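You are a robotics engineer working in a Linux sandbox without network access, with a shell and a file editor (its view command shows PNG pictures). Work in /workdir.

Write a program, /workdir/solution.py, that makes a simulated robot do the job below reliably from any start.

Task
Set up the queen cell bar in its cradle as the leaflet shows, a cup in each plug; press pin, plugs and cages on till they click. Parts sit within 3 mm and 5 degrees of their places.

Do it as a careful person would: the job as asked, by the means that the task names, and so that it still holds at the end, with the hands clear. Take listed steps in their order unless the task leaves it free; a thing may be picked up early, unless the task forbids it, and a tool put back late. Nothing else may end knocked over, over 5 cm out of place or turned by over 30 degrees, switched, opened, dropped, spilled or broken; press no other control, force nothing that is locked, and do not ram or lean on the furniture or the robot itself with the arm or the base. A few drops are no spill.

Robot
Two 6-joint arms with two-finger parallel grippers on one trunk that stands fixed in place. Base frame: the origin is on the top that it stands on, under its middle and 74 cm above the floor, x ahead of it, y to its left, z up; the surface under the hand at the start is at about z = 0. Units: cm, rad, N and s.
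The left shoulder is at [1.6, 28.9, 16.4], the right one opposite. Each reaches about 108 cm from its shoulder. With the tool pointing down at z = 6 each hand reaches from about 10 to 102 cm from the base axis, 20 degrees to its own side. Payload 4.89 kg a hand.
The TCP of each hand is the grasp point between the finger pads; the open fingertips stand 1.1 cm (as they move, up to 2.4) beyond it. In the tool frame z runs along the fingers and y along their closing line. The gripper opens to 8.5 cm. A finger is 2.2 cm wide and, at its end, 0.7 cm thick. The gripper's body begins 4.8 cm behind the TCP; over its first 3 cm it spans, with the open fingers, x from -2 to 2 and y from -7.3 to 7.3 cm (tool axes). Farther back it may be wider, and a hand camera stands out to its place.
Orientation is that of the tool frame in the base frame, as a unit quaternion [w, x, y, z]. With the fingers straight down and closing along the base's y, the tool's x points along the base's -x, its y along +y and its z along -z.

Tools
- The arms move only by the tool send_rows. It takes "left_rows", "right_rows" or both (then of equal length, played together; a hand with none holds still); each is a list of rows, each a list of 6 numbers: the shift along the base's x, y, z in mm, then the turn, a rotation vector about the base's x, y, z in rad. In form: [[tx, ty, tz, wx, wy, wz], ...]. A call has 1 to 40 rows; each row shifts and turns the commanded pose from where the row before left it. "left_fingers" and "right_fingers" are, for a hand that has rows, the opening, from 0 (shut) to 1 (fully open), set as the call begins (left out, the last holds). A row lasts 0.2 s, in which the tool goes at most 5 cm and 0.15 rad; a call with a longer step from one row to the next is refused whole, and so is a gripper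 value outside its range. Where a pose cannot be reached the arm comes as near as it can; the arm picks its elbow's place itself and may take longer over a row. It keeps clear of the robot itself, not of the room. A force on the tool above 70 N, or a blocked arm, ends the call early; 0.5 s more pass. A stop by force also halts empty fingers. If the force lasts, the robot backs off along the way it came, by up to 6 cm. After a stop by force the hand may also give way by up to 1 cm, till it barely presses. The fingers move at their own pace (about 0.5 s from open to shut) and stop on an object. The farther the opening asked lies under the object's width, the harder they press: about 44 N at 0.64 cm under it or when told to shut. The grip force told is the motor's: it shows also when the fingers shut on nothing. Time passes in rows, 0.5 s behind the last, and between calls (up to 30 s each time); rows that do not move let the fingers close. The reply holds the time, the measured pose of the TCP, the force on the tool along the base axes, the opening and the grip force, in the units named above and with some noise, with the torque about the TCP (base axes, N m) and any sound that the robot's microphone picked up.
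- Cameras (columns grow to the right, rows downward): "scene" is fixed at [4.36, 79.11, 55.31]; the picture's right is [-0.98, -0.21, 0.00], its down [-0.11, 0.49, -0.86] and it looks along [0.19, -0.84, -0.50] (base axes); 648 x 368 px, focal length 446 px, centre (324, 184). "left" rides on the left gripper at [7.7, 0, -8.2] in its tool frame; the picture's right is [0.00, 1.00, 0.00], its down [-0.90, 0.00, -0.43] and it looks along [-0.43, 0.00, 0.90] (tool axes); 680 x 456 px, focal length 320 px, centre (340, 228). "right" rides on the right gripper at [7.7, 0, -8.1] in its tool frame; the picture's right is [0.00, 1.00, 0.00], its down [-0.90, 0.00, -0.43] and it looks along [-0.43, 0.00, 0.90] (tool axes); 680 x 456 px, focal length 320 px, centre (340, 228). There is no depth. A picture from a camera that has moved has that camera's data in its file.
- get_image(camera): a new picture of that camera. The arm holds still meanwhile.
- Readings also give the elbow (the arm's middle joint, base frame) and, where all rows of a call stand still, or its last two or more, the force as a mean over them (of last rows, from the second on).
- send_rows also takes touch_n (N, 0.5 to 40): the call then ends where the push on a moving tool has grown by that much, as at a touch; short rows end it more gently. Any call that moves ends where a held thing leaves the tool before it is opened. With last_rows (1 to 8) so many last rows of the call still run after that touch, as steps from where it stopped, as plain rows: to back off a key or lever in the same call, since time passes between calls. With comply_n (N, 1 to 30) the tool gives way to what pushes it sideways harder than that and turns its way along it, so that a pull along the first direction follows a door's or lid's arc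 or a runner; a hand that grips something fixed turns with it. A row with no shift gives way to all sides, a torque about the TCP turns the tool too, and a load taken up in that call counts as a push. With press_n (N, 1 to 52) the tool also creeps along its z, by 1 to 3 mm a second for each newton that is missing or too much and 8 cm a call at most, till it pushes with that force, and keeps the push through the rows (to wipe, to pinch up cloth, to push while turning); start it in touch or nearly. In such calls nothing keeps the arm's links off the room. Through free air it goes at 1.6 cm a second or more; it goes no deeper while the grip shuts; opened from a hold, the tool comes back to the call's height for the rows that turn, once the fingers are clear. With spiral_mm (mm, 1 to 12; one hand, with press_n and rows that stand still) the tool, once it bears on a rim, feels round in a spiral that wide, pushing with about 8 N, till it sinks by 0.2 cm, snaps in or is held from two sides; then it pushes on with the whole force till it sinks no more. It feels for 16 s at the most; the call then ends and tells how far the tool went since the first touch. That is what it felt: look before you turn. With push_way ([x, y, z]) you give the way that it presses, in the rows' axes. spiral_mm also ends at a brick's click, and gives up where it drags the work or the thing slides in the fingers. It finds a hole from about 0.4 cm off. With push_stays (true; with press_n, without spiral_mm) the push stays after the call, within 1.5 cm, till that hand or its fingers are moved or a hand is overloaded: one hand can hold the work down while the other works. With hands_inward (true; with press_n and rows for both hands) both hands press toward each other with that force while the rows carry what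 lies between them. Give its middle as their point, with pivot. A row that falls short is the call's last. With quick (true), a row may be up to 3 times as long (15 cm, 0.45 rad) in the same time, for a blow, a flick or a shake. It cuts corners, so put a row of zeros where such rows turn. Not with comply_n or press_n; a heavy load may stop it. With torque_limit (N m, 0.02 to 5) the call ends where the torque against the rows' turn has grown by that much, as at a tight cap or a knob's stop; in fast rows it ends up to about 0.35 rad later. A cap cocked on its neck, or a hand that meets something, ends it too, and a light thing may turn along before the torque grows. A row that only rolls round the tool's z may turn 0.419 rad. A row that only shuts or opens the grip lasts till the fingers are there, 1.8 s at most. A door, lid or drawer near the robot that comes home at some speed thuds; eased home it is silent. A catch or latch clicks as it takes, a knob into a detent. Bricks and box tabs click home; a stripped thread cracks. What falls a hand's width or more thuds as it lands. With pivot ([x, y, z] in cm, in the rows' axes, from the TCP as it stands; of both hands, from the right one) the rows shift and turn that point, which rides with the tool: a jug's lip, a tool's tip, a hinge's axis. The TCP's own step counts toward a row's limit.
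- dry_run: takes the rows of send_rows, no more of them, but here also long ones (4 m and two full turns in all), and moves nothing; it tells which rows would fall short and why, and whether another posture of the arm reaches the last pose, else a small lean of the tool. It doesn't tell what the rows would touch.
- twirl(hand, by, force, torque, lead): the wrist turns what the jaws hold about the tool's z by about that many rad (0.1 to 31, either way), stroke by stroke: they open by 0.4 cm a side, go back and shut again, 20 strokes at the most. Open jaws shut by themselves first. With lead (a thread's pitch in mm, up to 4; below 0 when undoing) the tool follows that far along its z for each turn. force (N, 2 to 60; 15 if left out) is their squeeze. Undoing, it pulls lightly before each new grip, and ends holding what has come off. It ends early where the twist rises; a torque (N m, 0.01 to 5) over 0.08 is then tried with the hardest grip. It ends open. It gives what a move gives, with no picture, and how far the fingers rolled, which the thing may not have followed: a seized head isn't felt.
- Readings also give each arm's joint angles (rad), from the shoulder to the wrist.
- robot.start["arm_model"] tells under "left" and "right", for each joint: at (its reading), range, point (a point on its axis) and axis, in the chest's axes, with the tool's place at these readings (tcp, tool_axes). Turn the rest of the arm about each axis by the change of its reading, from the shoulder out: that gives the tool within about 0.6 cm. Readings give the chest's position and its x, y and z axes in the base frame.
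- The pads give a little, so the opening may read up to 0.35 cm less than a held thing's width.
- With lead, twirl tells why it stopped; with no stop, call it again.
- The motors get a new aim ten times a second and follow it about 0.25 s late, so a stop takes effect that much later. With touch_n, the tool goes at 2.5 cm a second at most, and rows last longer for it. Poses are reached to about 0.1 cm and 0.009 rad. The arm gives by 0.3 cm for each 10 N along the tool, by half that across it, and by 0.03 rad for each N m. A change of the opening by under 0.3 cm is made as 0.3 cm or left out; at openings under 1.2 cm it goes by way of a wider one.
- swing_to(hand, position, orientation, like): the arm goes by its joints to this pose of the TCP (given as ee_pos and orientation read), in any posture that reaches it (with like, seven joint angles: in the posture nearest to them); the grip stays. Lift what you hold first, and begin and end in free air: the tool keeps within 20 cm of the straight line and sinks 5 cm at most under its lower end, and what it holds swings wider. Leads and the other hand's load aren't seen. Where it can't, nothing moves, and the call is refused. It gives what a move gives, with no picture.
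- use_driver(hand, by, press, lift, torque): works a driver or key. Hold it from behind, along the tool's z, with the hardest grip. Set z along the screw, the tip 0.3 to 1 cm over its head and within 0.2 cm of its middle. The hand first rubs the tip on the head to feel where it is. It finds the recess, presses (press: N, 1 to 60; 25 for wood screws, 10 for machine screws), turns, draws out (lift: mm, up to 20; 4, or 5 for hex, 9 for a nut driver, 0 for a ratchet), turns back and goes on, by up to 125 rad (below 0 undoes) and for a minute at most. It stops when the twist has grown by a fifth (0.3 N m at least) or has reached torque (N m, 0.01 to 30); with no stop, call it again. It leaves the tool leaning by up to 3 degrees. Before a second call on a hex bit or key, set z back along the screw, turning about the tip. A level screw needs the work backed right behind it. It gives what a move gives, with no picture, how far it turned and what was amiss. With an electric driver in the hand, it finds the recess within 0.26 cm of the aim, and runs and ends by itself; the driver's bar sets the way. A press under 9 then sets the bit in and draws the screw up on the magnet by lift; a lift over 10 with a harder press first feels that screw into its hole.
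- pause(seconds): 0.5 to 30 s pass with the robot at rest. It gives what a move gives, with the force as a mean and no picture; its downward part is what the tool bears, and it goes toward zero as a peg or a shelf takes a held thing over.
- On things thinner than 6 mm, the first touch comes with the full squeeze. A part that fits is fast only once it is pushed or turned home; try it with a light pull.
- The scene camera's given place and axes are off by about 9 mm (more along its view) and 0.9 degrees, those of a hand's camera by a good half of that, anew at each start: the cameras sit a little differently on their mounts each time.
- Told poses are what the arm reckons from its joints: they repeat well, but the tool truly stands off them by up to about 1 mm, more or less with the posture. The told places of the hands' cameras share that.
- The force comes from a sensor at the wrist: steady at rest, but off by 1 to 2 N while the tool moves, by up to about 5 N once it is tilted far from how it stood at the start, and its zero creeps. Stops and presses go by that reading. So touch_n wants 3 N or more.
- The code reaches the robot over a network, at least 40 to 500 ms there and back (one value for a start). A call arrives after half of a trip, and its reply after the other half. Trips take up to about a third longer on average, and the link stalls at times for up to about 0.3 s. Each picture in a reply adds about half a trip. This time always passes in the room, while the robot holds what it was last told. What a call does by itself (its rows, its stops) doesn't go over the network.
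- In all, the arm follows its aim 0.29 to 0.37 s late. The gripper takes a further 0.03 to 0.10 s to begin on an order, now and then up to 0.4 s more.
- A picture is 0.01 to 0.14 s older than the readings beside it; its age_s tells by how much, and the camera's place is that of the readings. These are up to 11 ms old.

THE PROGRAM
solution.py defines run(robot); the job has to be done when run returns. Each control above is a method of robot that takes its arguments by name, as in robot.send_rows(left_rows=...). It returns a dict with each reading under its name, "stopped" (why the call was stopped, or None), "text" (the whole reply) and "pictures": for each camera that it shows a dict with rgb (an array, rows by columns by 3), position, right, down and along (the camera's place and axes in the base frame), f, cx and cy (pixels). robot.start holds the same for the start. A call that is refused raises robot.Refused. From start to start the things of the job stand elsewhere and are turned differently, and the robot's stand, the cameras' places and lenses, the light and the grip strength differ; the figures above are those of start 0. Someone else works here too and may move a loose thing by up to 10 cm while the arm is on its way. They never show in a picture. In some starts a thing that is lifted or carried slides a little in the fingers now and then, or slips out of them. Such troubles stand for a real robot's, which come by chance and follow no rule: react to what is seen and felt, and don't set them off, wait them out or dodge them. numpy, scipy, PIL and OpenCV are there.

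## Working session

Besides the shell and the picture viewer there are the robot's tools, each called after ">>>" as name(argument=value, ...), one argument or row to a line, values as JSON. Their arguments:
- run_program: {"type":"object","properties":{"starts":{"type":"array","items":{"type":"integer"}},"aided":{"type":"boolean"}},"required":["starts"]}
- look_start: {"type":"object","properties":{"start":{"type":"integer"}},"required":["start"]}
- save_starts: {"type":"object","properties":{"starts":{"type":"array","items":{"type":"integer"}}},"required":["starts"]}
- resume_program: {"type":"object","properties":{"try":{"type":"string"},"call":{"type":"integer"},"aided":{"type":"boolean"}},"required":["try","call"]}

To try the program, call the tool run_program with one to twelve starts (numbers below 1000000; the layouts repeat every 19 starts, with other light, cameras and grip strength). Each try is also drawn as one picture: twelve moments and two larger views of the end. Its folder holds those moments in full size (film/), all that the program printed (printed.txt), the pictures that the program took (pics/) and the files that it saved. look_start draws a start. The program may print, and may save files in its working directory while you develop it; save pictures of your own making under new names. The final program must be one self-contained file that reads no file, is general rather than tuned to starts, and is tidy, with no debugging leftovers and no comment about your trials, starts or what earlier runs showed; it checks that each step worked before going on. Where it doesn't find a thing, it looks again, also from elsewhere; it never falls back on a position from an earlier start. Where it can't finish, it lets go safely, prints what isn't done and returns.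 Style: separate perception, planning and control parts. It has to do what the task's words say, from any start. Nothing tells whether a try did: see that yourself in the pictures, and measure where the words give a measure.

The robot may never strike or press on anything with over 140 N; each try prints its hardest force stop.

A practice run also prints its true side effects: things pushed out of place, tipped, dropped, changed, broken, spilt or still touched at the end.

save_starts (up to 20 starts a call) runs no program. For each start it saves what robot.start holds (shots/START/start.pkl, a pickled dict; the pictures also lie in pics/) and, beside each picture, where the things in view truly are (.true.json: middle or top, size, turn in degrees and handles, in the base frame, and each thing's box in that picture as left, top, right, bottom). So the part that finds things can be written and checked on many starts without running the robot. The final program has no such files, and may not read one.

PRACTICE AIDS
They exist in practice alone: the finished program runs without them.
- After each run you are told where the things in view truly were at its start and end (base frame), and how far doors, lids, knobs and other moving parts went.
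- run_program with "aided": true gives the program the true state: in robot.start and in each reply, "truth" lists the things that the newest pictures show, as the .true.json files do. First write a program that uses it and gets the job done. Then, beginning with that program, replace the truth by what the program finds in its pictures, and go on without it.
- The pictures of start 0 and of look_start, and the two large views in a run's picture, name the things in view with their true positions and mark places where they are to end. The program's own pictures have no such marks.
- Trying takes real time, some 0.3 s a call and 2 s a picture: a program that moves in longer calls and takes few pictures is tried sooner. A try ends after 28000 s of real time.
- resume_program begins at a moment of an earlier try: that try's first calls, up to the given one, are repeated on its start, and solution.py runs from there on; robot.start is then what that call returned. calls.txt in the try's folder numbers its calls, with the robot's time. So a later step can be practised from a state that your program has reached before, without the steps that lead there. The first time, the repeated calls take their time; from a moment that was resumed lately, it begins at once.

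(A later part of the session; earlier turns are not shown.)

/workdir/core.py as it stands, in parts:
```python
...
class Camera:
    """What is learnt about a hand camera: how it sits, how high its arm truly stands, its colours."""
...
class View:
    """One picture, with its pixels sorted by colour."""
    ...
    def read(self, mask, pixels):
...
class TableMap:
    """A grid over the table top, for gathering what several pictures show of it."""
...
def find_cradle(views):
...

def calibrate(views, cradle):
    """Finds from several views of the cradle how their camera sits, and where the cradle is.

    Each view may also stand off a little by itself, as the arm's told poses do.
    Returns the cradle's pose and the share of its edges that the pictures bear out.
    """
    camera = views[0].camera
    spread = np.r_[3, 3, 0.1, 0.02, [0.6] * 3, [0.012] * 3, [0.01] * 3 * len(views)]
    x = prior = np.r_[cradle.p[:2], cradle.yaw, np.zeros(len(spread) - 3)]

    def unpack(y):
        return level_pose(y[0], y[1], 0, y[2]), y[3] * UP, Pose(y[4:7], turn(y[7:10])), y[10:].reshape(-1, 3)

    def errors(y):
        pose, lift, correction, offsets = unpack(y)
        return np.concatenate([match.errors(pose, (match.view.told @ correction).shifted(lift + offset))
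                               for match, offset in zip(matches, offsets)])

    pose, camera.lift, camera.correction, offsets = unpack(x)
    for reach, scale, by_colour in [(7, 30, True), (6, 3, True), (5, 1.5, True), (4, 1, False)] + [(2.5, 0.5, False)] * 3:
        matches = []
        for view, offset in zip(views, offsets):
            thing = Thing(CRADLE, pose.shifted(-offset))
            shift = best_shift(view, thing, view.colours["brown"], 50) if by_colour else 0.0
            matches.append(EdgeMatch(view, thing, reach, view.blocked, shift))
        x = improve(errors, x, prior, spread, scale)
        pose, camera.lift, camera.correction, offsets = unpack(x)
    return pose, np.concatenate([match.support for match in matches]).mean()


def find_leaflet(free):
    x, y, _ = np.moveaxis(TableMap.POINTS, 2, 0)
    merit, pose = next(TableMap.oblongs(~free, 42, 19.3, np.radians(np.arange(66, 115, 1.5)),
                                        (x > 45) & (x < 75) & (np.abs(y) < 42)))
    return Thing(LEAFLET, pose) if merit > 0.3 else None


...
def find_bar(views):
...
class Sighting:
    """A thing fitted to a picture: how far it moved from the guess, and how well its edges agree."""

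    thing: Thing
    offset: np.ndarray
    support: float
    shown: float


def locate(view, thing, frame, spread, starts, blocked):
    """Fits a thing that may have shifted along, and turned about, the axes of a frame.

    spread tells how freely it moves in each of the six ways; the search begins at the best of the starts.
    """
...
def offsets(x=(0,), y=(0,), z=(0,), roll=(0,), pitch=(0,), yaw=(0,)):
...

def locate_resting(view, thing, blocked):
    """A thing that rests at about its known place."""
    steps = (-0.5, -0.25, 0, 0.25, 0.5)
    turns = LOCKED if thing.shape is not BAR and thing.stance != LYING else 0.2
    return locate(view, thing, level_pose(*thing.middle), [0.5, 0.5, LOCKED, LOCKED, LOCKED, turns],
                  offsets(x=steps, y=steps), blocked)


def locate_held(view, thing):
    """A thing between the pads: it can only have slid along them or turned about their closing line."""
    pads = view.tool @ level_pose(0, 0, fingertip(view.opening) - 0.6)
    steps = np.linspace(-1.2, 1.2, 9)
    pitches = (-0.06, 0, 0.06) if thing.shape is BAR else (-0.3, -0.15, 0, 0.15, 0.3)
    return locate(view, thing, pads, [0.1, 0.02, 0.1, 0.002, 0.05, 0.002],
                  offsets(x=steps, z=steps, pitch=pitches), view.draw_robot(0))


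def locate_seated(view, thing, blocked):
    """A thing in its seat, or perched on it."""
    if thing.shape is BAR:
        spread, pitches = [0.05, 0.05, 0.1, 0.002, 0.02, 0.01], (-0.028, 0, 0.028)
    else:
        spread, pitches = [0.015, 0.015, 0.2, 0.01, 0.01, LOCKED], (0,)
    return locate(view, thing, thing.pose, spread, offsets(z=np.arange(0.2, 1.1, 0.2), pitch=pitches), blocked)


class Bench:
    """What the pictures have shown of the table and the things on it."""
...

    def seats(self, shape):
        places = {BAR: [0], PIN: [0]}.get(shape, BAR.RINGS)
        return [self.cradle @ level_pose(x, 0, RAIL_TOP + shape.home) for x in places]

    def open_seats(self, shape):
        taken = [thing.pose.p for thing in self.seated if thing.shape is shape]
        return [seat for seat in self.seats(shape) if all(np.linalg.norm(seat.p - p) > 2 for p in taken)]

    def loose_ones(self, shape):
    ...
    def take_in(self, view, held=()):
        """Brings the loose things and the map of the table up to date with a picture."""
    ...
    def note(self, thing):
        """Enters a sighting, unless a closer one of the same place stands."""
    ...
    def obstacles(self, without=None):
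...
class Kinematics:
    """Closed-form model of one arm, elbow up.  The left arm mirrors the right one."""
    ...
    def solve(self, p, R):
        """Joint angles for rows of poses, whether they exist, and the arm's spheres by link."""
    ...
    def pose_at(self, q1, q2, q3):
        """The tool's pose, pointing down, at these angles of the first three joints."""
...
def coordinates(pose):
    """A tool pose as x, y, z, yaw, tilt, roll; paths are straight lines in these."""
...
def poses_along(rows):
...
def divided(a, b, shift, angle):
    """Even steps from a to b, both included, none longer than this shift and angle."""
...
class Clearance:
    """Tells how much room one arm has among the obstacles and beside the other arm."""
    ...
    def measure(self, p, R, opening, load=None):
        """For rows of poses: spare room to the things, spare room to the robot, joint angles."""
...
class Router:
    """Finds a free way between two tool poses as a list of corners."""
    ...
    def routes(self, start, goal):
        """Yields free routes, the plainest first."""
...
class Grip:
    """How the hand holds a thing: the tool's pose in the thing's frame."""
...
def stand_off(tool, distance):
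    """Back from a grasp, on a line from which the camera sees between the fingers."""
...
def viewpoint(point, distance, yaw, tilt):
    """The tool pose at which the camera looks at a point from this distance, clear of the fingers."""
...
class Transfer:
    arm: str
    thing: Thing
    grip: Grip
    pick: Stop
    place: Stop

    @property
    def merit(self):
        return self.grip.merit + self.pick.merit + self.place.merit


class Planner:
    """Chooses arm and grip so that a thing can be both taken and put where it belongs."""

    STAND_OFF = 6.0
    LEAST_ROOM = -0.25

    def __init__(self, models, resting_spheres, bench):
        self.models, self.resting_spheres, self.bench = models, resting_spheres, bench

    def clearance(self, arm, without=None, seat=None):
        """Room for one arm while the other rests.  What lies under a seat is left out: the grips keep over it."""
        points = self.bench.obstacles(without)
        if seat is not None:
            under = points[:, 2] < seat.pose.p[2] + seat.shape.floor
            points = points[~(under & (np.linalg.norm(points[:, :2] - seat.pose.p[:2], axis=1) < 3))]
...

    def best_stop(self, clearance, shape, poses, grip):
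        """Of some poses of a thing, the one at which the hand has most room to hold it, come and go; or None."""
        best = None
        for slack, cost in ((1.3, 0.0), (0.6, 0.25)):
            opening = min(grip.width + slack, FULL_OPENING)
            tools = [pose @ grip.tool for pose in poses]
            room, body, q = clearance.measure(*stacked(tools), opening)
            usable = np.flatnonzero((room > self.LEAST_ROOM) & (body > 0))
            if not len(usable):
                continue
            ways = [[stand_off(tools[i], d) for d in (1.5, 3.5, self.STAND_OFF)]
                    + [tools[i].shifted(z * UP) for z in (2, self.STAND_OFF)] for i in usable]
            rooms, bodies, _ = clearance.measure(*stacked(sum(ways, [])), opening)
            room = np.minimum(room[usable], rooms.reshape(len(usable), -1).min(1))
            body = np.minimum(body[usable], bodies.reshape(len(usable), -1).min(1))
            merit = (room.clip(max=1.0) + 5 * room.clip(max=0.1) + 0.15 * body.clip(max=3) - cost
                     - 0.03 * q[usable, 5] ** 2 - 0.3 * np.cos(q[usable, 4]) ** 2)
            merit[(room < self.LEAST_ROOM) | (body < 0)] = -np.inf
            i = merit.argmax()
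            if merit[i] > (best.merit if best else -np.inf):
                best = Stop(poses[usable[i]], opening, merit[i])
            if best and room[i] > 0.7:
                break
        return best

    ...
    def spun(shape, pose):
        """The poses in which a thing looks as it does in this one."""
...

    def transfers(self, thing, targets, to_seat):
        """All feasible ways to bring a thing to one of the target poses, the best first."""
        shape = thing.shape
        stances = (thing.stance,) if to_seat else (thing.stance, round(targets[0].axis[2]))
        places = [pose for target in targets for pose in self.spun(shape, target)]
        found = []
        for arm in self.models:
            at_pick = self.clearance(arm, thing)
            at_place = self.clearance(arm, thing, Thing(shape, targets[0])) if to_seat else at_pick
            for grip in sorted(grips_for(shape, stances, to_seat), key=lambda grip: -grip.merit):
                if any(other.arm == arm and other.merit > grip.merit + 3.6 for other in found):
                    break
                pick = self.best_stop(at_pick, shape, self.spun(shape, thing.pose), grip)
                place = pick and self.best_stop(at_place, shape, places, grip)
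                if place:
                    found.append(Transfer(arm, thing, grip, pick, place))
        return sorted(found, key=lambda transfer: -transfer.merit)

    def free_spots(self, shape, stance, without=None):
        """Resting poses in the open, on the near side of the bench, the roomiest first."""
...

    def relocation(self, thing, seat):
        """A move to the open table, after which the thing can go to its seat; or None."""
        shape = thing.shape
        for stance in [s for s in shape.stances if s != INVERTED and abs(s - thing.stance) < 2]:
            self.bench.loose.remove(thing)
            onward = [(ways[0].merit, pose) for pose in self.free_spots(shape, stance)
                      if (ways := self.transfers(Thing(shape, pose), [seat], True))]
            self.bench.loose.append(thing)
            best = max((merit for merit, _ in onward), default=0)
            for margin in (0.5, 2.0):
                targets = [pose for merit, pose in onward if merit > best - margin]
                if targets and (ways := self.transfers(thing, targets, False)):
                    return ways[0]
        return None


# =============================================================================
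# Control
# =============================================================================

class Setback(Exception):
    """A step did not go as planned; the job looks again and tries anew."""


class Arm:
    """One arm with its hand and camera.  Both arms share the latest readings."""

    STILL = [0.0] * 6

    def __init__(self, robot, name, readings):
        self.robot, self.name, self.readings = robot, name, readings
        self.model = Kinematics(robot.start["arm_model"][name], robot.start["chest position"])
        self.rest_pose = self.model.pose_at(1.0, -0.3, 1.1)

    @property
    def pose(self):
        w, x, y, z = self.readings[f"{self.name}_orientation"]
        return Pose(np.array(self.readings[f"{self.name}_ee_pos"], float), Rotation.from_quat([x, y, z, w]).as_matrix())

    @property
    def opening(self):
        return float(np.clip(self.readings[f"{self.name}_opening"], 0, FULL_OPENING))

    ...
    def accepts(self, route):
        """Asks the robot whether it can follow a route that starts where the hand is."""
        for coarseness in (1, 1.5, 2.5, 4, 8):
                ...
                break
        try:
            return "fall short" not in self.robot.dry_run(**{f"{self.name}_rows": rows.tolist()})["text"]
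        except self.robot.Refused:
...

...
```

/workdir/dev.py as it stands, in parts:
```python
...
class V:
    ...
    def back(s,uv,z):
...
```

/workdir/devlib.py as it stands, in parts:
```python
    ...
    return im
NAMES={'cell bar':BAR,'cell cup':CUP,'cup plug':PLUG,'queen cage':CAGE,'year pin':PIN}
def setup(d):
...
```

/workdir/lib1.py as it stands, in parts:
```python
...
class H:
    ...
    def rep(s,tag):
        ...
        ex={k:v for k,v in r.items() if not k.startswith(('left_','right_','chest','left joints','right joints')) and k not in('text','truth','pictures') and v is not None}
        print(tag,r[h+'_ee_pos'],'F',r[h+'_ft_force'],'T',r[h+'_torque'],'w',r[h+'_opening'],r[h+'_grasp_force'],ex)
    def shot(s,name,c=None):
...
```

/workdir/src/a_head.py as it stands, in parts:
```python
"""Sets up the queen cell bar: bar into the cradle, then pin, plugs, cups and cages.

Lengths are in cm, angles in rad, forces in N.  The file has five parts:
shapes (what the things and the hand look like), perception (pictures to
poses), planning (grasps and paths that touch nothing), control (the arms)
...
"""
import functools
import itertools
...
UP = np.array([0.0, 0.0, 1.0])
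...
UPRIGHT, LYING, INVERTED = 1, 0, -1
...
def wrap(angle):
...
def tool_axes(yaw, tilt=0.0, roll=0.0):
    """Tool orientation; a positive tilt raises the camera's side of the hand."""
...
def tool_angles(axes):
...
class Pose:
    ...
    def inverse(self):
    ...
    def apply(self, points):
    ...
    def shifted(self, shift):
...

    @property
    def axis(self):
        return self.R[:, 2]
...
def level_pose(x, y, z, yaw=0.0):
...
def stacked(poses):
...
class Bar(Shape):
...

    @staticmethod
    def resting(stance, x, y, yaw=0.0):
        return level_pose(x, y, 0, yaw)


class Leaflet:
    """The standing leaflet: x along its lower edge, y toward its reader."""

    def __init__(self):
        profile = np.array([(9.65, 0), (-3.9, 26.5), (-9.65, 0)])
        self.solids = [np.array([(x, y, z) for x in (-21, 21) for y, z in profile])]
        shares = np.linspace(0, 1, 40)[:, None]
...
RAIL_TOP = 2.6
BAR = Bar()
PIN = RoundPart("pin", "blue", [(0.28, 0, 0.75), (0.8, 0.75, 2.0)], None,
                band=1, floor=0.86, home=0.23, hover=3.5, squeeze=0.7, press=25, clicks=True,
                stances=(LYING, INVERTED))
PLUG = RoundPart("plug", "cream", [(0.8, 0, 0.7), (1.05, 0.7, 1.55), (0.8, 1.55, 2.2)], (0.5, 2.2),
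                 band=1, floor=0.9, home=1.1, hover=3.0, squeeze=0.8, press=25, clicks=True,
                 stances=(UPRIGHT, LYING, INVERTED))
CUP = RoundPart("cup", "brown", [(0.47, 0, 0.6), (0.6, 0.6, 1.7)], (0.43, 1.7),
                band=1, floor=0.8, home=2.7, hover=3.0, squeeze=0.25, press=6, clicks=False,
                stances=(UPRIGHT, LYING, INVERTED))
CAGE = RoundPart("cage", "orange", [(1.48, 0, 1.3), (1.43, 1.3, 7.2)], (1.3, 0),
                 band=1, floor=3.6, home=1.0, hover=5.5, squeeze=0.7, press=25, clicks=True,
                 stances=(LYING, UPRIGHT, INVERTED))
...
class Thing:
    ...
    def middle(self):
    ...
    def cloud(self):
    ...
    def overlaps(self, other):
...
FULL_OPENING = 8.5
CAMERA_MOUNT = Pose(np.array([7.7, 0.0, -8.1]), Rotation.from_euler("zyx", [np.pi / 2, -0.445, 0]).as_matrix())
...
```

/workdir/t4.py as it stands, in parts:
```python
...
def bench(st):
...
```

```bash
cd /workdir && python - <<'E'
def sub(f,a,b,n=1):
    s=open(f).read(); assert a in s,(f,a); open(f,'w').write(s.replace(a,b) if n==0 else s.replace(a,b,n))
f='src/f_grasp.py'
sub(f,'''    place: Stop

    @property''','''    place: Stop
    to_seat: bool

    @property''')
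sub(f,'Transfer(arm, thing, grip, pick, place)','Transfer(arm, thing, grip, pick, place, to_seat)')
sub(f,'''    LEAST_ROOM = -0.25
''','''    LEAST_ROOM = -0.25
    GOOD_MERIT = 1.0
''')
sub(f,'''self.bench = models, resting_spheres, bench
''','''self.bench = models, resting_spheres, bench
        self.shunned = []  # tool poses at which something went wrong
''')
sub(f,'''            merit[(room < self.LEAST_ROOM)''','''            merit -= [1.5 * sum(tools[i].is_near(pose, 1.5, 0.4) for pose in self.shunned) for i in usable]
            merit[(room < self.LEAST_ROOM)''')
s=open(f).read(); s=s[:s.index('    def relocation(')]
s+='''    def relocation(self, thing, seat):
        """A move to the open table from where the thing can go to its seat, and the lesser merit of the two moves."""
        shape, options = thing.shape, [(-np.inf, None)]
        for stance in [s for s in shape.stances if s != INVERTED and abs(s - thing.stance) < 2]:
            onward = [(ways[0].merit, pose) for pose in self.free_spots(shape, stance, thing)
                      if (ways := self.transfers(Thing(shape, pose), [seat], True, thing))]
            for merit, _ in sorted(onward, key=lambda way: -way[0])[::4]:
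                ways = self.transfers(thing, [pose for other, pose in onward if other >= merit], False)
                options += [(min(merit, way.merit), way) for way in ways[:1]]
        return max(options, key=lambda option: option[0])

    def next_transfer(self, shape, seat, busy_arm):
        """The best move toward filling a seat, or None.  The arm that is out is kept in use if it does as well."""
        things = self.bench.loose_ones(shape)
        perched = [thing for thing in things if thing.overlaps(Thing(shape, seat))]
        ways = [way for thing in perched or things for way in self.transfers(thing, [seat], True)]
        best = max(ways, key=lambda way: way.merit + 0.3 * (way.arm == busy_arm), default=None)
        if best and (perched or best.merit > self.GOOD_MERIT):
            return best
        for thing in things:
            merit, way = self.relocation(thing, seat)
            if merit > (best.merit + 0.8 if best else -np.inf):
                return way
        return best

    def way_to_table(self, arm, shape, grip):
        """Where a held thing can be set down, or None."""
        clearance = self.clearance(arm)
        for stance in shape.stances:
            poses = [pose for spot in self.free_spots(shape, stance) for pose in self.spun(shape, spot)]
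            stop = self.best_stop(clearance, shape, poses, grip) if poses else None
            if stop:
                return stop
        return None

    def viewpoints(self, point, distance, angles, opening):
        """Rows of merit, arm and tool pose for looking at a point, given pairs of yaw and tilt."""
        poses = [viewpoint(point, distance, yaw, tilt) for yaw, tilt in angles]
        rows = []
        for arm in self.models:
            room, body, q = self.clearance(arm).measure(*stacked(poses), opening)
            merit = 0.2 * room.clip(max=3) + 0.1 * body.clip(max=3) - 0.03 * q[:, 5] ** 2
            rows += [(merit[i] - 0.5 * abs(angles[i][1] - angles[0][1]), arm, poses[i])
                     for i in np.flatnonzero((room > 1.2) & (body > 0.3))]
        return rows
'''
open(f,'w').write(s)
sub(f,'def transfers(self, thing, targets, to_seat):','def transfers(self, thing, targets, to_seat, without=None):')
sub(f,'''            at_pick = self.clearance(arm, thing)
            at_place = self.clearance(arm, thing, Thing(shape, targets[0])) if to_seat else at_pick''','''            at_pick = self.clearance(arm, without or thing, thing if thing.middle[2] > RAIL_TOP + 1.2 else None)
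            at_place = self.clearance(arm, without or thing, Thing(shape, targets[0]) if to_seat else None)''')
sub(f,'thing if thing.middle[2] > RAIL_TOP + 1.2 else None','thing if thing.pose.p[2] > RAIL_TOP - 0.2 else None')
sub('src/a_head.py','''    @property
    def axis(self):''','''    def is_near(self, other, distance, angle):
        return np.linalg.norm(self.p - other.p) < distance and np.sum(self.R * other.R) > 1 + 2 * np.cos(angle)

    @property
    def axis(self):''')
E
cat > src/g_ctrl.py <<'E'


# =============================================================================
# Control
# =============================================================================

class Setback(Exception):
    """A step did not go as planned; the job looks again and tries anew."""


class Arm:
    """One arm with its hand and camera.  Both arms share the latest readings."""

    STILL = [0.0] * 6

    def __init__(self, robot, name, readings):
        self.robot, self.name, self.readings = robot, name, readings
        self.model = Kinematics(robot.start["arm_model"][name], robot.start["chest position"])
        self.rest_pose = self.model.pose_at(1.0, -0.3, 1.1)
        self.camera = Camera()
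        self.clicked = False

    @property
    def pose(self):
        w, x, y, z = self.readings[f"{self.name}_orientation"]
        return Pose(self.camera.lift + self.readings[f"{self.name}_ee_pos"], Rotation.from_quat([x, y, z, w]).as_matrix())

    @property
    def opening(self):
        return float(np.clip(self.readings[f"{self.name}_opening"], 0, FULL_OPENING))

    @property
    def spheres(self):
        return self.model.spheres(self.pose, self.opening)

    @property
    def is_resting(self):
        return np.linalg.norm(self.pose.p - self.rest_pose.p) < 2

    def send(self, rows, opening=None, **options):
        options[f"{self.name}_rows"] = np.array(rows, float).tolist()
        if opening is not None:
            options[f"{self.name}_fingers"] = float(np.clip(opening / FULL_OPENING, 0, 1))
        try:
            reply = self.robot.send_rows(**options)
        except self.robot.Refused as refusal:
            raise Setback(f"a move was refused ({refusal})") from refusal
        self.readings.update(reply)
        self.clicked |= any(sound in str(reply.get("heard")) for sound in ("snap", "click"))
        return reply

    @staticmethod
    def rows_through(steps):
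        p, R = poses_along(steps)
        turns = Rotation.from_matrix(R[1:] @ R[:-1].transpose(0, 2, 1)).as_rotvec()
        return np.hstack([10 * np.diff(p, axis=0), turns])

    def accepts(self, route):
        """Asks the robot whether it can follow a route that starts where the hand is."""
        for coarseness in (1, 1.5, 2.5, 4, 8):
            legs = [divided(a, b, 6 * coarseness, 0.25 * coarseness)[1:] for a, b in zip(route, route[1:])]
            rows = self.rows_through(np.vstack([route[0], *legs]))
            if len(rows) <= 40:
                break
        try:
            return "fall short" not in self.robot.dry_run(**{f"{self.name}_rows": rows.tolist()})["text"]
        except self.robot.Refused:
            return False

    def go(self, corner, yaw_now, pace, **options):
        """Moves straight to a corner of a route and comes to rest; tells whether it got there.

        pace is in cm a row.  yaw_now tells in which winding of the route's yaw the hand stands.
        """
        here = coordinates(self.pose)
        here[3] = yaw_now + wrap(here[3] - yaw_now)
        rows = [*self.rows_through(divided(here, corner, pace, 0.13)), self.STILL]
        for first in range(0, len(rows), 40):
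            if self.send(rows[first:first + 40], **options)["stopped"]:
                return False
        return np.linalg.norm(self.pose.p - corner[:3]) < 0.6

    def follow(self, route):
        for a, b in zip(route, route[1:]):
            if np.abs(b - a).max() > 1e-6 and not self.go(b, a[3], 4.0):
                raise Setback(f"the {self.name} arm was held up on its way")

    def move(self, pose, pace=2.0, **options):
        """A short straight move; tells whether it got there."""
        corner = coordinates(pose)
        return self.go(corner, corner[3], pace, **options)

    def settle_at(self, pose):
        """Corrects what the servos leave over."""
        for _ in range(3):
            if self.pose.is_near(pose, 0.05, 0.007) or not self.move(pose):
                break

    def set_fingers(self, opening):
        if abs(opening - self.opening) > 0.05:
            self.send([self.STILL] * 3, opening)

    def holds(self, width, squeeze):
        return width - 0.6 * squeeze < self.opening < width + 0.3

    def close_on(self, grasp, width, squeeze):
        """Feels its way from the stand-off to a grasp pose and shuts the fingers."""
        near = stand_off(grasp, 1.0)
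        self.move(near, 0.5, touch_n=6)
        if self.pose.is_near(near, 0.3, 0.05):
            self.settle_at(near)
            if self.move(grasp, 0.25, touch_n=5) and not self.pose.is_near(grasp, 0.06, 0.02):
                self.move(grasp, 0.25, touch_n=5)
        if not self.pose.is_near(grasp, 0.35, 0.05):
            raise Setback("the fingers met something on their way in")
        self.set_fingers(width - squeeze)
        if not self.holds(width, squeeze):
            raise Setback(f"the fingers shut to {self.opening:.2f} cm on what should be {width:.2f} cm wide")

    def press_home(self, home, force, wants_click):
        """Lowers what it holds into its seat and presses; returns how far over the home pose the hand ends."""
        def height():
            return self.pose.p[2] - home.p[2]

        self.clicked = False
        entry = home.shifted(1.15 * UP)
        if height() > 1.2:
            if not self.move(entry, 0.5, touch_n=4) and height() > 1.9:
                return height()
            if height() < 1.3:
                self.settle_at(entry)
        self.move(home.shifted(-0.2 * UP), 0.15, touch_n=4)
        for reach, share in ((3, 1.0), (4, 1.3), (5, 1.6)):
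            if self.clicked if wants_click else height() < 0.15:
                break
            self.send([self.STILL] * 3, press_n=share * force, spiral_mm=reach, push_way=[0, 0, -1])
        return height()

    def back_off(self, opening):
        """Lets go and draws the hand back."""
        self.set_fingers(opening)
        self.move(stand_off(self.pose, Planner.STAND_OFF))

    def view(self, other):
        links = np.concatenate(list(self.model.solve(*stacked([self.pose]))[2].values()), axis=1)[0]
        picture = self.robot.get_image(camera=self.name)["pictures"][self.name]
        return View(picture, self.camera, self.pose, self.opening, np.vstack([links, other.spheres]))
E
cat > src/h_job.py <<'E'


# =============================================================================
# The job
# =============================================================================

class Job:
    """Looks over the bench, then fills the seats in the leaflet's order, checking each step."""

    STEPS = (BAR, PIN, PLUG, CUP, CAGE)
    TRIES_PER_SEAT = 12
    SURVEY_HEIGHT = 41.0
    # Views of the cradle for a right hand: yaw, tilt, distance, and the point aimed at along the cradle.
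    CALIBRATION = ((0, 0.445, 22, 0), (0, 0, 15, 9), (-1.4, 0, 17, -8), (1.5, 0.9, 19, 8),
                   (2.6, 0.3, 20, -3), (-0.6, 0.6, 14, -10), (1.2, -0.2, 18, 0))

    def __init__(self, robot):
        readings = dict(robot.start)
        self.arms = {name: Arm(robot, name, readings) for name in ("left", "right")}
        self.arm = self.arms["left"]  # the arm that is out; the other one rests
        self.bench = self.planner = None
        self.held = None  # shape and grip of what the hand carries
        self.last_seen = []  # places near which a thing went missing
        grid = np.array(offsets(x=np.arange(8, 80, 2.0), y=np.arange(-70, 70, 2.0)))[:, :2]
        self.keep_out = np.column_stack([grid, np.where(grid[:, 0] > 50, Bench.TALL_CLUTTER, 5)])

    # ---- moving about

    def other(self, arm):
        return next(other for other in self.arms.values() if other is not arm)

    def clearance(self, arm):
        return Clearance(arm.model, self.other(arm).spheres, self.bench.obstacles() if self.bench else self.keep_out)

    def drive(self, arm, goal):
        load = None
        if self.held and arm is self.arm:
            shape, grip = self.held
            load = Thing(shape, grip.tool.inverse()).spheres
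        for route in itertools.islice(Router(self.clearance(arm), arm.opening, load).routes(arm.pose, goal), 8):
            if arm.accepts(route):
                return arm.follow(route)
        raise Setback(f"the {arm.name} arm has no free way")

    def park(self, arm):
        if not arm.is_resting:
            self.drive(arm, arm.rest_pose)

    def travel(self, name, goal, opening=None):
        """Brings one hand to a pose, with the other arm parked."""
        self.park(self.other(self.arms[name]))
        self.arm = self.arms[name]
        if opening is not None and opening < self.arm.opening:
            self.arm.set_fingers(opening)
        self.drive(self.arm, goal)
        if opening is not None:
            self.arm.set_fingers(opening)

    # ---- looking

    def view(self):
        return self.arm.view(self.other(self.arm))

    def look(self):
        view = self.view()
        self.bench.take_in(view)
        return view

    def views_from(self, name, poses):
        """Pictures from those of the poses that the hand can safely take."""
        views = []
        for pose in poses:
            self.park(self.other(self.arms[name]))
            room, body = self.clearance(self.arms[name]).along([pose], FULL_OPENING)
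            if room > 0.5 and body > 0:
                with contextlib.suppress(Setback):
                    self.travel(name, pose, FULL_OPENING)
                    views.append(self.view())
        return views

    def look_at(self, point, distance, tilts, yaws=np.arange(12) * np.pi / 6):
        """A picture of a place by whichever hand gets there well; None if neither does."""
        options = self.planner.viewpoints(point, distance, [(yaw, tilt) for tilt in tilts for yaw in yaws], FULL_OPENING)
        for _, name, pose in sorted(options, key=lambda row: -row[0] - 0.4 * (row[1] == self.arm.name))[:4]:
            with contextlib.suppress(Setback):
                self.travel(name, pose, FULL_OPENING)
                return self.look()
        return None

    def overview(self, shift):
        views = []
        for name, stations in (("left", (32, 4)), ("right", (-42, -15))):
            poses = [Pose((x, y + shift, self.SURVEY_HEIGHT) - tool_axes(0, tilt) @ CAMERA_MOUNT.p, tool_axes(0, tilt))
                     for y in stations for x, tilt in ((28, 0.445), (38, 0))]
            views += self.views_from(name, poses)
        return views

    def calibrate_hand(self, name, cradle):
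        side, views = self.arms[name].model.mirror[1], []
        for swing in (0, 0.5, -0.5):
            views += self.views_from(name, [
                viewpoint(cradle.apply(np.array([side * along, 0, 2])), distance, side * yaw + swing, tilt)
                for yaw, tilt, distance, along in self.CALIBRATION])
            if len(views) >= 5:
                pose, support = calibrate(views, cradle)
                if support > 0.5:
                    return pose, views
        raise Setback(f"the {name} camera could not be matched to the cradle")

    def survey(self):
        """Finds the cradle, calibrates both cameras on it, and maps the bench."""
        for arm in self.arms.values():
            arm.move(arm.pose.shifted(max(0, 36 - arm.pose.p[2]) * UP), 4.0)
        wide, cradle = [], None
        for shift in (0, 9, -9):
            wide += self.overview(shift)
            if wide and (cradle := find_cradle(wide)):
                break
        else:
            raise Setback("the cradle was not found")
        if leaflet := find_leaflet(wide):
            self.keep_out[:, 2] = 5
            self.keep_out = np.vstack([self.keep_out, leaflet.cloud, leaflet.cloud - (2, 0, 0)])
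        poses, close = zip(*(self.calibrate_hand(name, cradle) for name in ("right", "left")))
        cradle = level_pose(*(poses[0].p + poses[1].p) / 2, poses[0].yaw + wrap(poses[1].yaw - poses[0].yaw) / 2)
        for pose, views in zip(poses, close):
            views[0].camera.lift = views[0].camera.lift + cradle.p - pose.p
        self.bench = Bench(cradle, find_leaflet(wide))
        self.planner = Planner({name: arm.model for name, arm in self.arms.items()},
                               {name: arm.model.spheres(arm.rest_pose, FULL_OPENING) for name, arm in self.arms.items()},
                               self.bench)
        if bar := find_bar(wide):
            self.bench.note(bar)
        for view in wide + close[0] + close[1]:
            self.bench.take_in(view)

    def search(self, shape):
        """Looks for a part, first where one went missing, then all over the bench."""
        spots = [(point, 24, (tilt, 0.445)) for point in self.last_seen[::-1] for tilt in (0.445, 0.9, 0.0)]
        grid = [np.array([x, y, 0.0]) for x, ys in ((16, range(-50, 51, 25)), (46, range(50, -51, -25))) for y in ys]
        spots += [(point, distance, (tilt, 0.445)) for distance, tilt in ((30, 0.445), (22, 0.0), (22, 0.9)) for point in grid]
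        self.last_seen, views = [], []
        for point, distance, tilts in spots:
            if view := self.look_at(point * (1, 1, 0), distance + 8 * (shape is BAR), tilts):
                views.append(view)
                if shape is BAR and (bar := find_bar(views[-3:])):
                    self.bench.note(bar)
            if self.bench.loose_ones(shape):
                return
        raise Unfinished(f"no loose {shape.name} can be found")

    # ---- handling

    def confirm(self, transfer):
        """Looks at the thing from the stand-off; returns it as it lies now, and the stop to take it at."""
        old, view = transfer.thing, self.look()
        near = [thing for thing in self.bench.loose_ones(old.shape) if thing.overlaps(old)]
        sighting = near and locate_resting(view, near[0], view.blocked)
        if not near or sighting.support < 0.4:
            self.bench.loose = [thing for thing in self.bench.loose if thing not in near]
            self.last_seen.append(old.middle)
            raise Setback("it is not where it was seen")
        thing = near[0]
        thing.pose, thing.detail = sighting.thing.pose, sighting.thing.detail
        pose = thing.pose @ old.pose.inverse() @ transfer.pick.pose if thing is not old else None
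        return thing, pose

    def take(self, transfer):
        shape, grip, planned = transfer.thing.shape, transfer.grip, transfer.thing.pose
        grasp = transfer.pick.pose @ grip.tool
        with self.shunning(grasp):
            self.travel(transfer.arm, stand_off(grasp, Planner.STAND_OFF), transfer.pick.opening)
        thing = self.confirm(transfer.thing)
        pose = thing.pose @ planned.inverse() @ transfer.pick.pose
        stop = self.planner.best_stop(self.planner.clearance_at(transfer.arm, thing), shape, [pose], grip)
        if not pose.is_near(transfer.pick.pose, 1.5, 0.25) or not stop or stop.merit < transfer.pick.merit - 1:
            raise Setback("it lies otherwise than planned for")
        grasp = pose @ grip.tool
        self.arm.set_fingers(stop.opening)
        self.arm.move(stand_off(grasp, 4.0))
        try:
            with self.shunning(grasp):
                self.arm.close_on(grasp, grip.width, shape.squeeze)
        except Setback:
            self.arm.back_off(stop.opening)
            self.look()
            raise
        self.bench.loose.remove(thing)
        self.held = shape, Grip(pose.inverse() @ self.arm.pose, grip.width)

    @contextlib.contextmanager
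    def shunning(self, tool):
        """If the step fails, later plans keep away from this tool pose."""
        try:
            yield
        except Setback:
            self.planner.shunned.append(tool)
            raise

    def check_grip(self):
        """Sees how the thing sits in the fingers now."""
        shape, grip = self.held
        if not self.arm.holds(grip.width, shape.squeeze):
            raise Setback("it left the fingers")
        sighting = locate_held(self.view(), Thing(shape, self.arm.pose @ grip.tool.inverse()))
        if sighting.support > 0.35:
            grip = Grip(sighting.thing.pose.inverse() @ self.arm.pose, grip.width)
            self.held = shape, grip
        return grip

    def hover_over(self, stop, height, clearance):
        """Carries the held thing over a stop and sets it straight there; returns the stop as it is now to be."""
        shape, grip = self.held
        for _ in range(3):
            tool = stop.pose @ grip.tool
            with self.shunning(tool):
                self.travel(self.arm.name, tool.shifted(height * UP))
            grip = self.check_grip()
            stop = (self.planner.best_stop(clearance, shape, [stop.pose], grip)
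                    or self.planner.best_stop(clearance, shape, Planner.spun(shape, stop.pose), grip))
            if not stop:
                break
            hover = (stop.pose @ grip.tool).shifted(height * UP)
            if self.arm.pose.is_near(hover, 0.8, 0.12):
                self.arm.move(hover)
                return stop
        raise Setback("it cannot be put there as it is held")

    def set_down(self, stop):
        stop = self.hover_over(stop, 4.0, self.planner.clearance(self.arm.name))
        shape, grip = self.held
        self.arm.move((stop.pose @ grip.tool).shifted(0.8 * UP), 1.0)
        self.arm.move((stop.pose @ grip.tool).shifted(-0.4 * UP), 0.15, touch_n=3)
        self.arm.back_off(stop.opening)
        self.held = None
        self.bench.loose.append(Thing(shape, stop.pose))
        self.look()

    def insert(self, stop, is_perched):
        """Puts the held thing into its seat and lets go; returns whether it felt and sounded as if home."""
        shape = self.held[0]
        clearance = self.planner.clearance(self.arm.name, seat=Thing(shape, stop.pose))
        for _ in range(3):
            if is_perched:
                home = self.arm.pose.shifted(stop.pose.p - (self.arm.pose @ self.held[1].tool.inverse()).p)
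            else:
                stop = self.hover_over(stop, shape.hover, clearance)
                home = stop.pose @ self.held[1].tool
            height = self.arm.press_home(home, shape.press, shape.clicks)
            if not self.arm.holds(self.held[1].width, shape.squeeze):
                raise Setback("it left the fingers")
            if self.arm.clicked or height < 0.55 or is_perched:
                self.arm.back_off(stop.opening)
                self.held = None
                return self.arm.clicked if shape.clicks else height < 0.3
            self.arm.move(self.arm.pose.shifted((shape.hover - height) * UP), 1.0)
        self.planner.shunned.append(home)
        raise Setback("it did not find its seat")

    def inspect(self, shape, seat):
        """Sees a thing in its seat, with a second and third look if the first leaves doubt."""
        sightings = []
        for tilts in ([] if shape is BAR else [None]) + [(1.05, 0.9, -0.1), (-0.15, 0.0, 0.445)]:
            across = self.bench.cradle.yaw + np.array([-1.57, -1.2, -1.95, 1.2, 1.57, 1.95])
            view = self.look_at(seat.p + UP, 22 if shape is BAR else 17, tilts, across) if tilts else self.view()
            if view:
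                sightings.append(locate_seated(view, Thing(shape, seat), view.blocked))
                if sightings[-1].support > 0.45 and sightings[-1].is_home:
                    return sightings[-1]
        return max((sighting for sighting in sightings if sighting.support > 0.4), key=lambda s: s.support, default=None)

    def fill(self, shape, seat):
        """One try at a seat, or one move that prepares it."""
        if not self.bench.loose_ones(shape):
            self.search(shape)
        transfer = self.planner.next_transfer(shape, seat, self.arm.name)
        if not transfer:
            self.last_seen += [thing.middle for thing in self.bench.loose_ones(shape)]
            self.bench.loose = [thing for thing in self.bench.loose if thing.shape is not shape]
            raise Setback("no hand has room to take it")
        is_perched = shape.clicks and transfer.thing.overlaps(Thing(shape, seat))
        self.take(transfer)
        if not is_perched and not self.arm.move(self.arm.pose.shifted(Planner.STAND_OFF * UP)):
            raise Setback("lifting it was cut short")
        if not transfer.to_seat:
            return self.set_down(transfer.place)
        felt_home = self.insert(transfer.place, is_perched)
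        sighting = self.inspect(shape, seat)
        if not sighting:
            self.last_seen.append(seat.p)
            raise Setback("it is not seen in its seat")
        if sighting.is_home and (felt_home or is_perched or not shape.clicks) or felt_home and shape.clicks:
            return self.bench.seated.append(Thing(shape, seat))
        self.bench.loose.append(sighting.thing)
        raise Setback("it is not home yet")

    def free_hand(self):
        """After a setback: sets down what the hand still holds, or notes where it was lost."""
        if not self.held:
            return
        shape, grip = self.held
        if self.arm.holds(grip.width, shape.squeeze) and (stop := self.planner.way_to_table(self.arm.name, shape, grip)):
            with contextlib.suppress(Setback):
                return self.set_down(stop)
        self.held = None
        self.last_seen.append(self.arm.pose.p)
        if self.arm.opening > grip.width - 0.6 * shape.squeeze:
            self.arm.move(self.arm.pose.shifted((1.0 - self.arm.pose.p[2]) * UP), 0.5, touch_n=4)
            self.arm.back_off(self.arm.opening + 1.0)
        elif self.arm.pose.p[2] < 14:
            self.arm.move(self.arm.pose.shifted(3 * UP))

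    def assemble(self):
        for shape in self.STEPS:
            for seat in self.bench.open_seats(shape):
                self.planner.shunned.clear()
                for _ in range(self.TRIES_PER_SEAT):
                    try:
                        self.fill(shape, seat)
                    except Setback as setback:
                        print(f"The {shape.name}: {setback}.")
                        self.free_hand()
                    if self.bench.is_taken(shape, seat):
                        break
                else:
                    raise Unfinished(f"a {shape.name} could not be seated")

    def clear_hands(self):
        for arm in (self.arm, self.other(self.arm)):
            try:
                self.park(arm)
            except Setback:
                arm.move(arm.pose.shifted(8 * UP), 0.5, touch_n=6)

    def left_undone(self):
        counts = {shape: len(self.bench.open_seats(shape)) if self.bench else len(Bench.places(shape))
                  for shape in self.STEPS}
        return [f"{count} x {shape.name}" for shape, count in counts.items() if count]


def run(robot):
    job = Job(robot)
    try:
        job.survey()
        job.assemble()
    except (Setback, Unfinished) as reason:
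        print(f"Stopping: {reason}.")
    job.clear_hands()
    undone = job.left_undone()
    print("Not seated: " + ", ".join(undone) + "." if undone else "The cell bar is set up.")
E
python - <<'E'
def sub(f,a,b,n=1):
    s=open(f).read(); assert a in s,(f,a); open(f,'w').write(s.replace(a,b) if n==0 else s.replace(a,b,n))
f='/workdir/src/h_job.py'
s=open(f).read(); i=s.index('    def confirm('); j=s.index('    def take(')
s=s[:i]+'''    def confirm(self, old):
        """Looks at a thing from the stand-off and returns it as it lies now."""
        view = self.look()
        near = [thing for thing in self.bench.loose_ones(old.shape) if thing.overlaps(old)]
        if not near or (sighting := locate_resting(view, near[0], view.blocked)).support < 0.4:
            self.bench.loose = [thing for thing in self.bench.loose if thing not in near]
            self.last_seen.append(old.middle)
            raise Setback("it is not where it was seen")
        near[0].pose, near[0].detail = sighting.thing.pose, sighting.thing.detail
        return near[0]

'''+s[j:]
open(f,'w').write(s)
sub('/workdir/src/g_ctrl.py','''class Arm:''','''class Unfinished(Exception):
    """The job cannot be carried further."""


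class Arm:''')
sub('/workdir/src/a_head.py','import functools','import contextlib\nimport functools')
sub('/workdir/src/c_find.py','''def find_leaflet(free):
''','''def find_leaflet(views):
    free = TableMap.share(views, [view.colours["table"] for view in views]) > 0
''')
f='/workdir/src/c_world.py'
sub(f,'''    def seats(self, shape):
        places = {BAR: [0], PIN: [0]}.get(shape, BAR.RINGS)
        return [self.cradle @ level_pose(x, 0, RAIL_TOP + shape.home) for x in places]

    def open_seats(self, shape):
        taken = [thing.pose.p for thing in self.seated if thing.shape is shape]
        return [seat for seat in self.seats(shape) if all(np.linalg.norm(seat.p - p) > 2 for p in taken)]
''','''    @staticmethod
    def places(shape):
        return (0,) if shape in (BAR, PIN) else BAR.RINGS

    def is_taken(self, shape, seat):
        return any(thing.shape is shape and np.linalg.norm(thing.pose.p - seat.p) < 2 for thing in self.seated)

    def open_seats(self, shape):
        seats = [self.cradle @ level_pose(x, 0, RAIL_TOP + shape.home) for x in self.places(shape)]
        return [seat for seat in seats if not self.is_taken(shape, seat)]
''')
sub(f,'''    shown: float
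''','''    shown: float

    @property
    def is_home(self):
        """Whether no end of it stands clearly higher than the guess."""
        return self.offset[2] + np.abs(self.thing.shape.cloud[:, 0]).max() * abs(self.offset[4]) < 0.35
''')
f='/workdir/src/f_grasp.py'
sub(f,'''            at_pick = self.clearance(arm, without or thing, thing if thing.pose.p[2] > RAIL_TOP - 0.2 else None)
''','''            at_pick = self.clearance_at(arm, without or thing)
''')
sub(f,'''    def best_stop(''','''    def clearance_at(self, arm, thing):
        """Room for taking a thing, which may be perched on its seat."""
        return self.clearance(arm, thing, thing if thing.pose.p[2] > RAIL_TOP - 0.2 else None)

    def best_stop(''')
sub('/workdir/devlib.py',"NAMES=","_=0\nNAMES=")
E
cat > rec.py <<'E'
# development recorder (never part of the final program)
import pickle,time
np.set_printoptions(suppress=True,linewidth=200,precision=2)
_run=run
def _pk(t): return (getattr(t.shape,'name','leaflet'),t.pose.p,t.pose.R,t.detail)
def run(robot):
    LOG=open('log.txt','w'); REC=open('rec.pkl','wb'); S=dict(n=0,truth=None,job=None,t=0)
    def log(*a): print(*a,file=LOG,flush=True)
    def rec(**k): pickle.dump(k,REC); REC.flush()
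    class Proxy:
        Refused=robot.Refused; start=robot.start
        def send_rows(s,**k):
            r=robot.send_rows(**k); h='left' if 'left_rows' in k else 'right'; S['t']=r['time_s']
            o={a:b for a,b in k.items() if 'rows' not in a}
            if o or r['stopped'] or r.get('heard') or 'leant' in r['text']:
                ex={a:b for a,b in r.items() if 'went' in a or a=='heard' or 'leant' in a or 'reach' in a}
                log('    send',r['time_s'],h,o,'->',r[h+'_ee_pos'],'F',r[h+'_ft_force'],'w',r[h+'_opening'],r[h+'_grasp_force'],ex,(r['stopped'] or '')[:110].replace('the force on the tool changed by as much as was asked; the commanded pose now lies on','TOUCH'))
            return r
        def dry_run(s,**k):
            r=robot.dry_run(**k)
            if 'fall short' in r['text']: log('    DRY refused',r['text'][:300])
            return r
        def get_image(s,**k):
            r=robot.get_image(**k); S['n']+=1; S['truth']=r.get('truth'); S['pic']={a:b for a,b in r['pictures'][k['camera']].items() if a!='rgb'}; return r
    G=globals(); NM={'bar':'cell bar','cup':'cell cup','plug':'cup plug','cage':'queen cage','pin':'year pin'}
    def true(t):
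        T=[x for x in S['truth'] or [] if x['name']==NM[t.shape.name]]
        if not T: return ''
        x=min(T,key=lambda x:np.linalg.norm(x['centre']-t.middle)); return f"err {t.middle-x['centre']} true {x['centre']} yaw {x['yaw']} tilt {x['tilt']}"
    def wrapf(obj,name,after=None,before=None):
        d=G if obj is None else None; f=G[name] if obj is None else getattr(obj,name)
        def g(*a,**k):
            if before: before(*a,**k)
            t=time.process_time(); r=f(*a,**k)
            if after: after(r,time.process_time()-t,*a,**k)
            return r
        if obj is None: G[name]=g
        else: setattr(obj,name,g)
    def a_view(v,dt,arm,o):
        v.n=S['n']; rec(kind='view',n=v.n,hand=arm.name,pic=S['pic'],tool=(v.tool.p,v.tool.R),opening=v.opening,spheres=v.robot_spheres,truth=S['truth'],t=S['t'],
            cam=(v.camera.correction.p,v.camera.correction.R,v.camera.lift,v.camera.table_tone))
    wrapf(Arm,'view',a_view)
    for nm in ('locate_resting','locate_held','locate_seated'):
        def a_loc(s,dt,v,t,*a,nm=nm):
            log(f'  {nm} #{v.n} {t.shape.name} off {s.offset} sup {s.support:.2f} shown {s.shown:.2f} {dt:.1f}s',true(s.thing)); rec(kind=nm,n=v.n,thing=_pk(t),found=_pk(s.thing),support=s.support,offset=s.offset)
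        wrapf(None,nm,a_loc)
    def a_in(r,dt,b,v,*a): rec(kind='bench',n=v.n,fixed=[_pk(t) for t in b.fixed],loose=[_pk(t) for t in b.loose],seated=[_pk(t) for t in b.seated],bare=np.packbits(b.bare),covered=np.packbits(b.covered))
    wrapf(Bench,'take_in',a_in)
    def ang(p): return np.degrees(tool_angles(p.R)).round()[:2]
    def a_plan(w,dt,P,shape,seat,arm):
        log(f'PLAN t={S["t"]} {shape.name} seat {seat.p} loose {len(P.bench.loose_ones(shape))}/{len(P.bench.loose)} {dt:.1f}s',w and f'{w.arm} {"seat" if w.to_seat else "RELOC"} at {w.thing.middle} st {w.thing.stance} m={w.merit:.2f} g={w.grip.merit:.2f} w={w.grip.width} pick {ang(w.pick.pose@w.grip.tool)} {w.pick.merit:.2f} o={w.pick.opening:.1f} place {ang(w.place.pose@w.grip.tool)} {w.place.merit:.2f} o={w.place.opening:.1f}')
    wrapf(Planner,'next_transfer',a_plan)
    wrapf(None,'calibrate',lambda r,dt,V,c:log('calibrate',len(V),r[0].p,round(np.degrees(r[0].yaw),2),round(r[1],2),'corr',V[0].camera.correction.p,'lift',V[0].camera.lift))
    wrapf(Arm,'press_home',lambda r,dt,a,home,*x:log(f'  press_home h={r:.2f} clicked={a.clicked} lateral {(a.pose.p-home.p)[:2]}'))
    wrapf(Job,'search',before=lambda j,s:log('SEARCH',s.name,j.last_seen))
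    wrapf(Job,'survey',lambda r,dt,j:log('survey done',S['t'],sorted(t.shape.name for t in j.bench.loose)))
    init=Setback.__init__
    def sb(s,m): init(s,m); log('SETBACK',S['t'],'#%d'%S['n'],m)
    Setback.__init__=sb
    _run(Proxy()); log('END',S['t'],S['n'],'cpu',round(time.process_time()))
E
python build.py rec.py && python -m pyflakes core.py 2>/dev/null; python -c "import core"
```

```text
(no output)
```

>>> run_program(
  starts=[0],
  aided=true,
)

```text
start 0: the program ran to its end; ended at 490 s after 260 calls; force stops 1, the hardest at 70 N; side effects: none; picture: runs/014_start0/film.png
truly, at the start (base frame, cm): cell bar middle [21.9, -23.5, 0.9], turned 77.0 degrees; cell cup middle [48.3, 0.6, 0.9], turned -151.0 degrees; cell cup middle [47.1, 9.3, 0.9], turned 25.0 degrees; cell cup middle [20.2, 26.3, 0.9], turned -109.0 degrees; cell cup middle [29.5, 31.5, 0.9], turned 136.0 degrees; cup plug middle [17.1, 4.7, 1.1], turned 133.0 degrees; queen cage middle [51.1, -25.8, 1.5], turned -92.0 degrees; cup plug middle [29.3, 35.8, 1.1], turned -63.0 degrees; queen cage middle [32.6, -23.8, 1.5], turned -165.0 degrees; cup plug middle [15.9, 31.4, 1.1], turned 176.0 degrees; queen cage middle [58.0, -29.9, 1.5], turned -69.0 degrees; cup plug middle [43.4, 16.0, 1.1], turned -178.0 degrees; queen cage middle [27.4, -46.1, 1.5], turned -34.0 degrees; year pin middle [41.7, -35.8, 0.8], turned -63.0 degrees; leaflet middle [65.7, -0.8, 13.3], turned -85.0 degrees
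truly, at the end (base frame, cm): cell bar middle [37.5, 0.0, 3.5], turned 90.0 degrees; cell cup middle [48.3, 0.6, 0.9], turned -151.0 degrees; cell cup middle [47.1, 9.3, 0.9], turned 25.0 degrees; cell cup middle [20.2, 26.3, 0.9], turned -109.0 degrees; cell cup middle [29.5, 31.5, 0.9], turned 136.0 degrees; cup plug middle [17.1, 4.7, 1.1], turned 133.0 degrees; queen cage middle [51.1, -25.8, 1.5], turned -92.0 degrees; cup plug middle [29.3, 35.8, 1.1], turned -63.0 degrees; queen cage middle [32.6, -23.8, 1.5], turned -165.0 degrees; cup plug middle [15.9, 31.4, 1.1], turned 176.0 degrees; queen cage middle [58.0, -29.9, 1.5], turned -69.0 degrees; cup plug middle [43.4, 16.0, 1.1], turned -178.0 degrees; queen cage middle [27.4, -46.1, 1.5], turned -34.0 degrees; year pin middle [38.1, 1.4, 4.4], turned 14.0 degrees
The pin: it left the fingers.
Stopping: no loose pin can be found.
Not seated: 1 x pin, 4 x plug, 4 x cup, 4 x cage.
```

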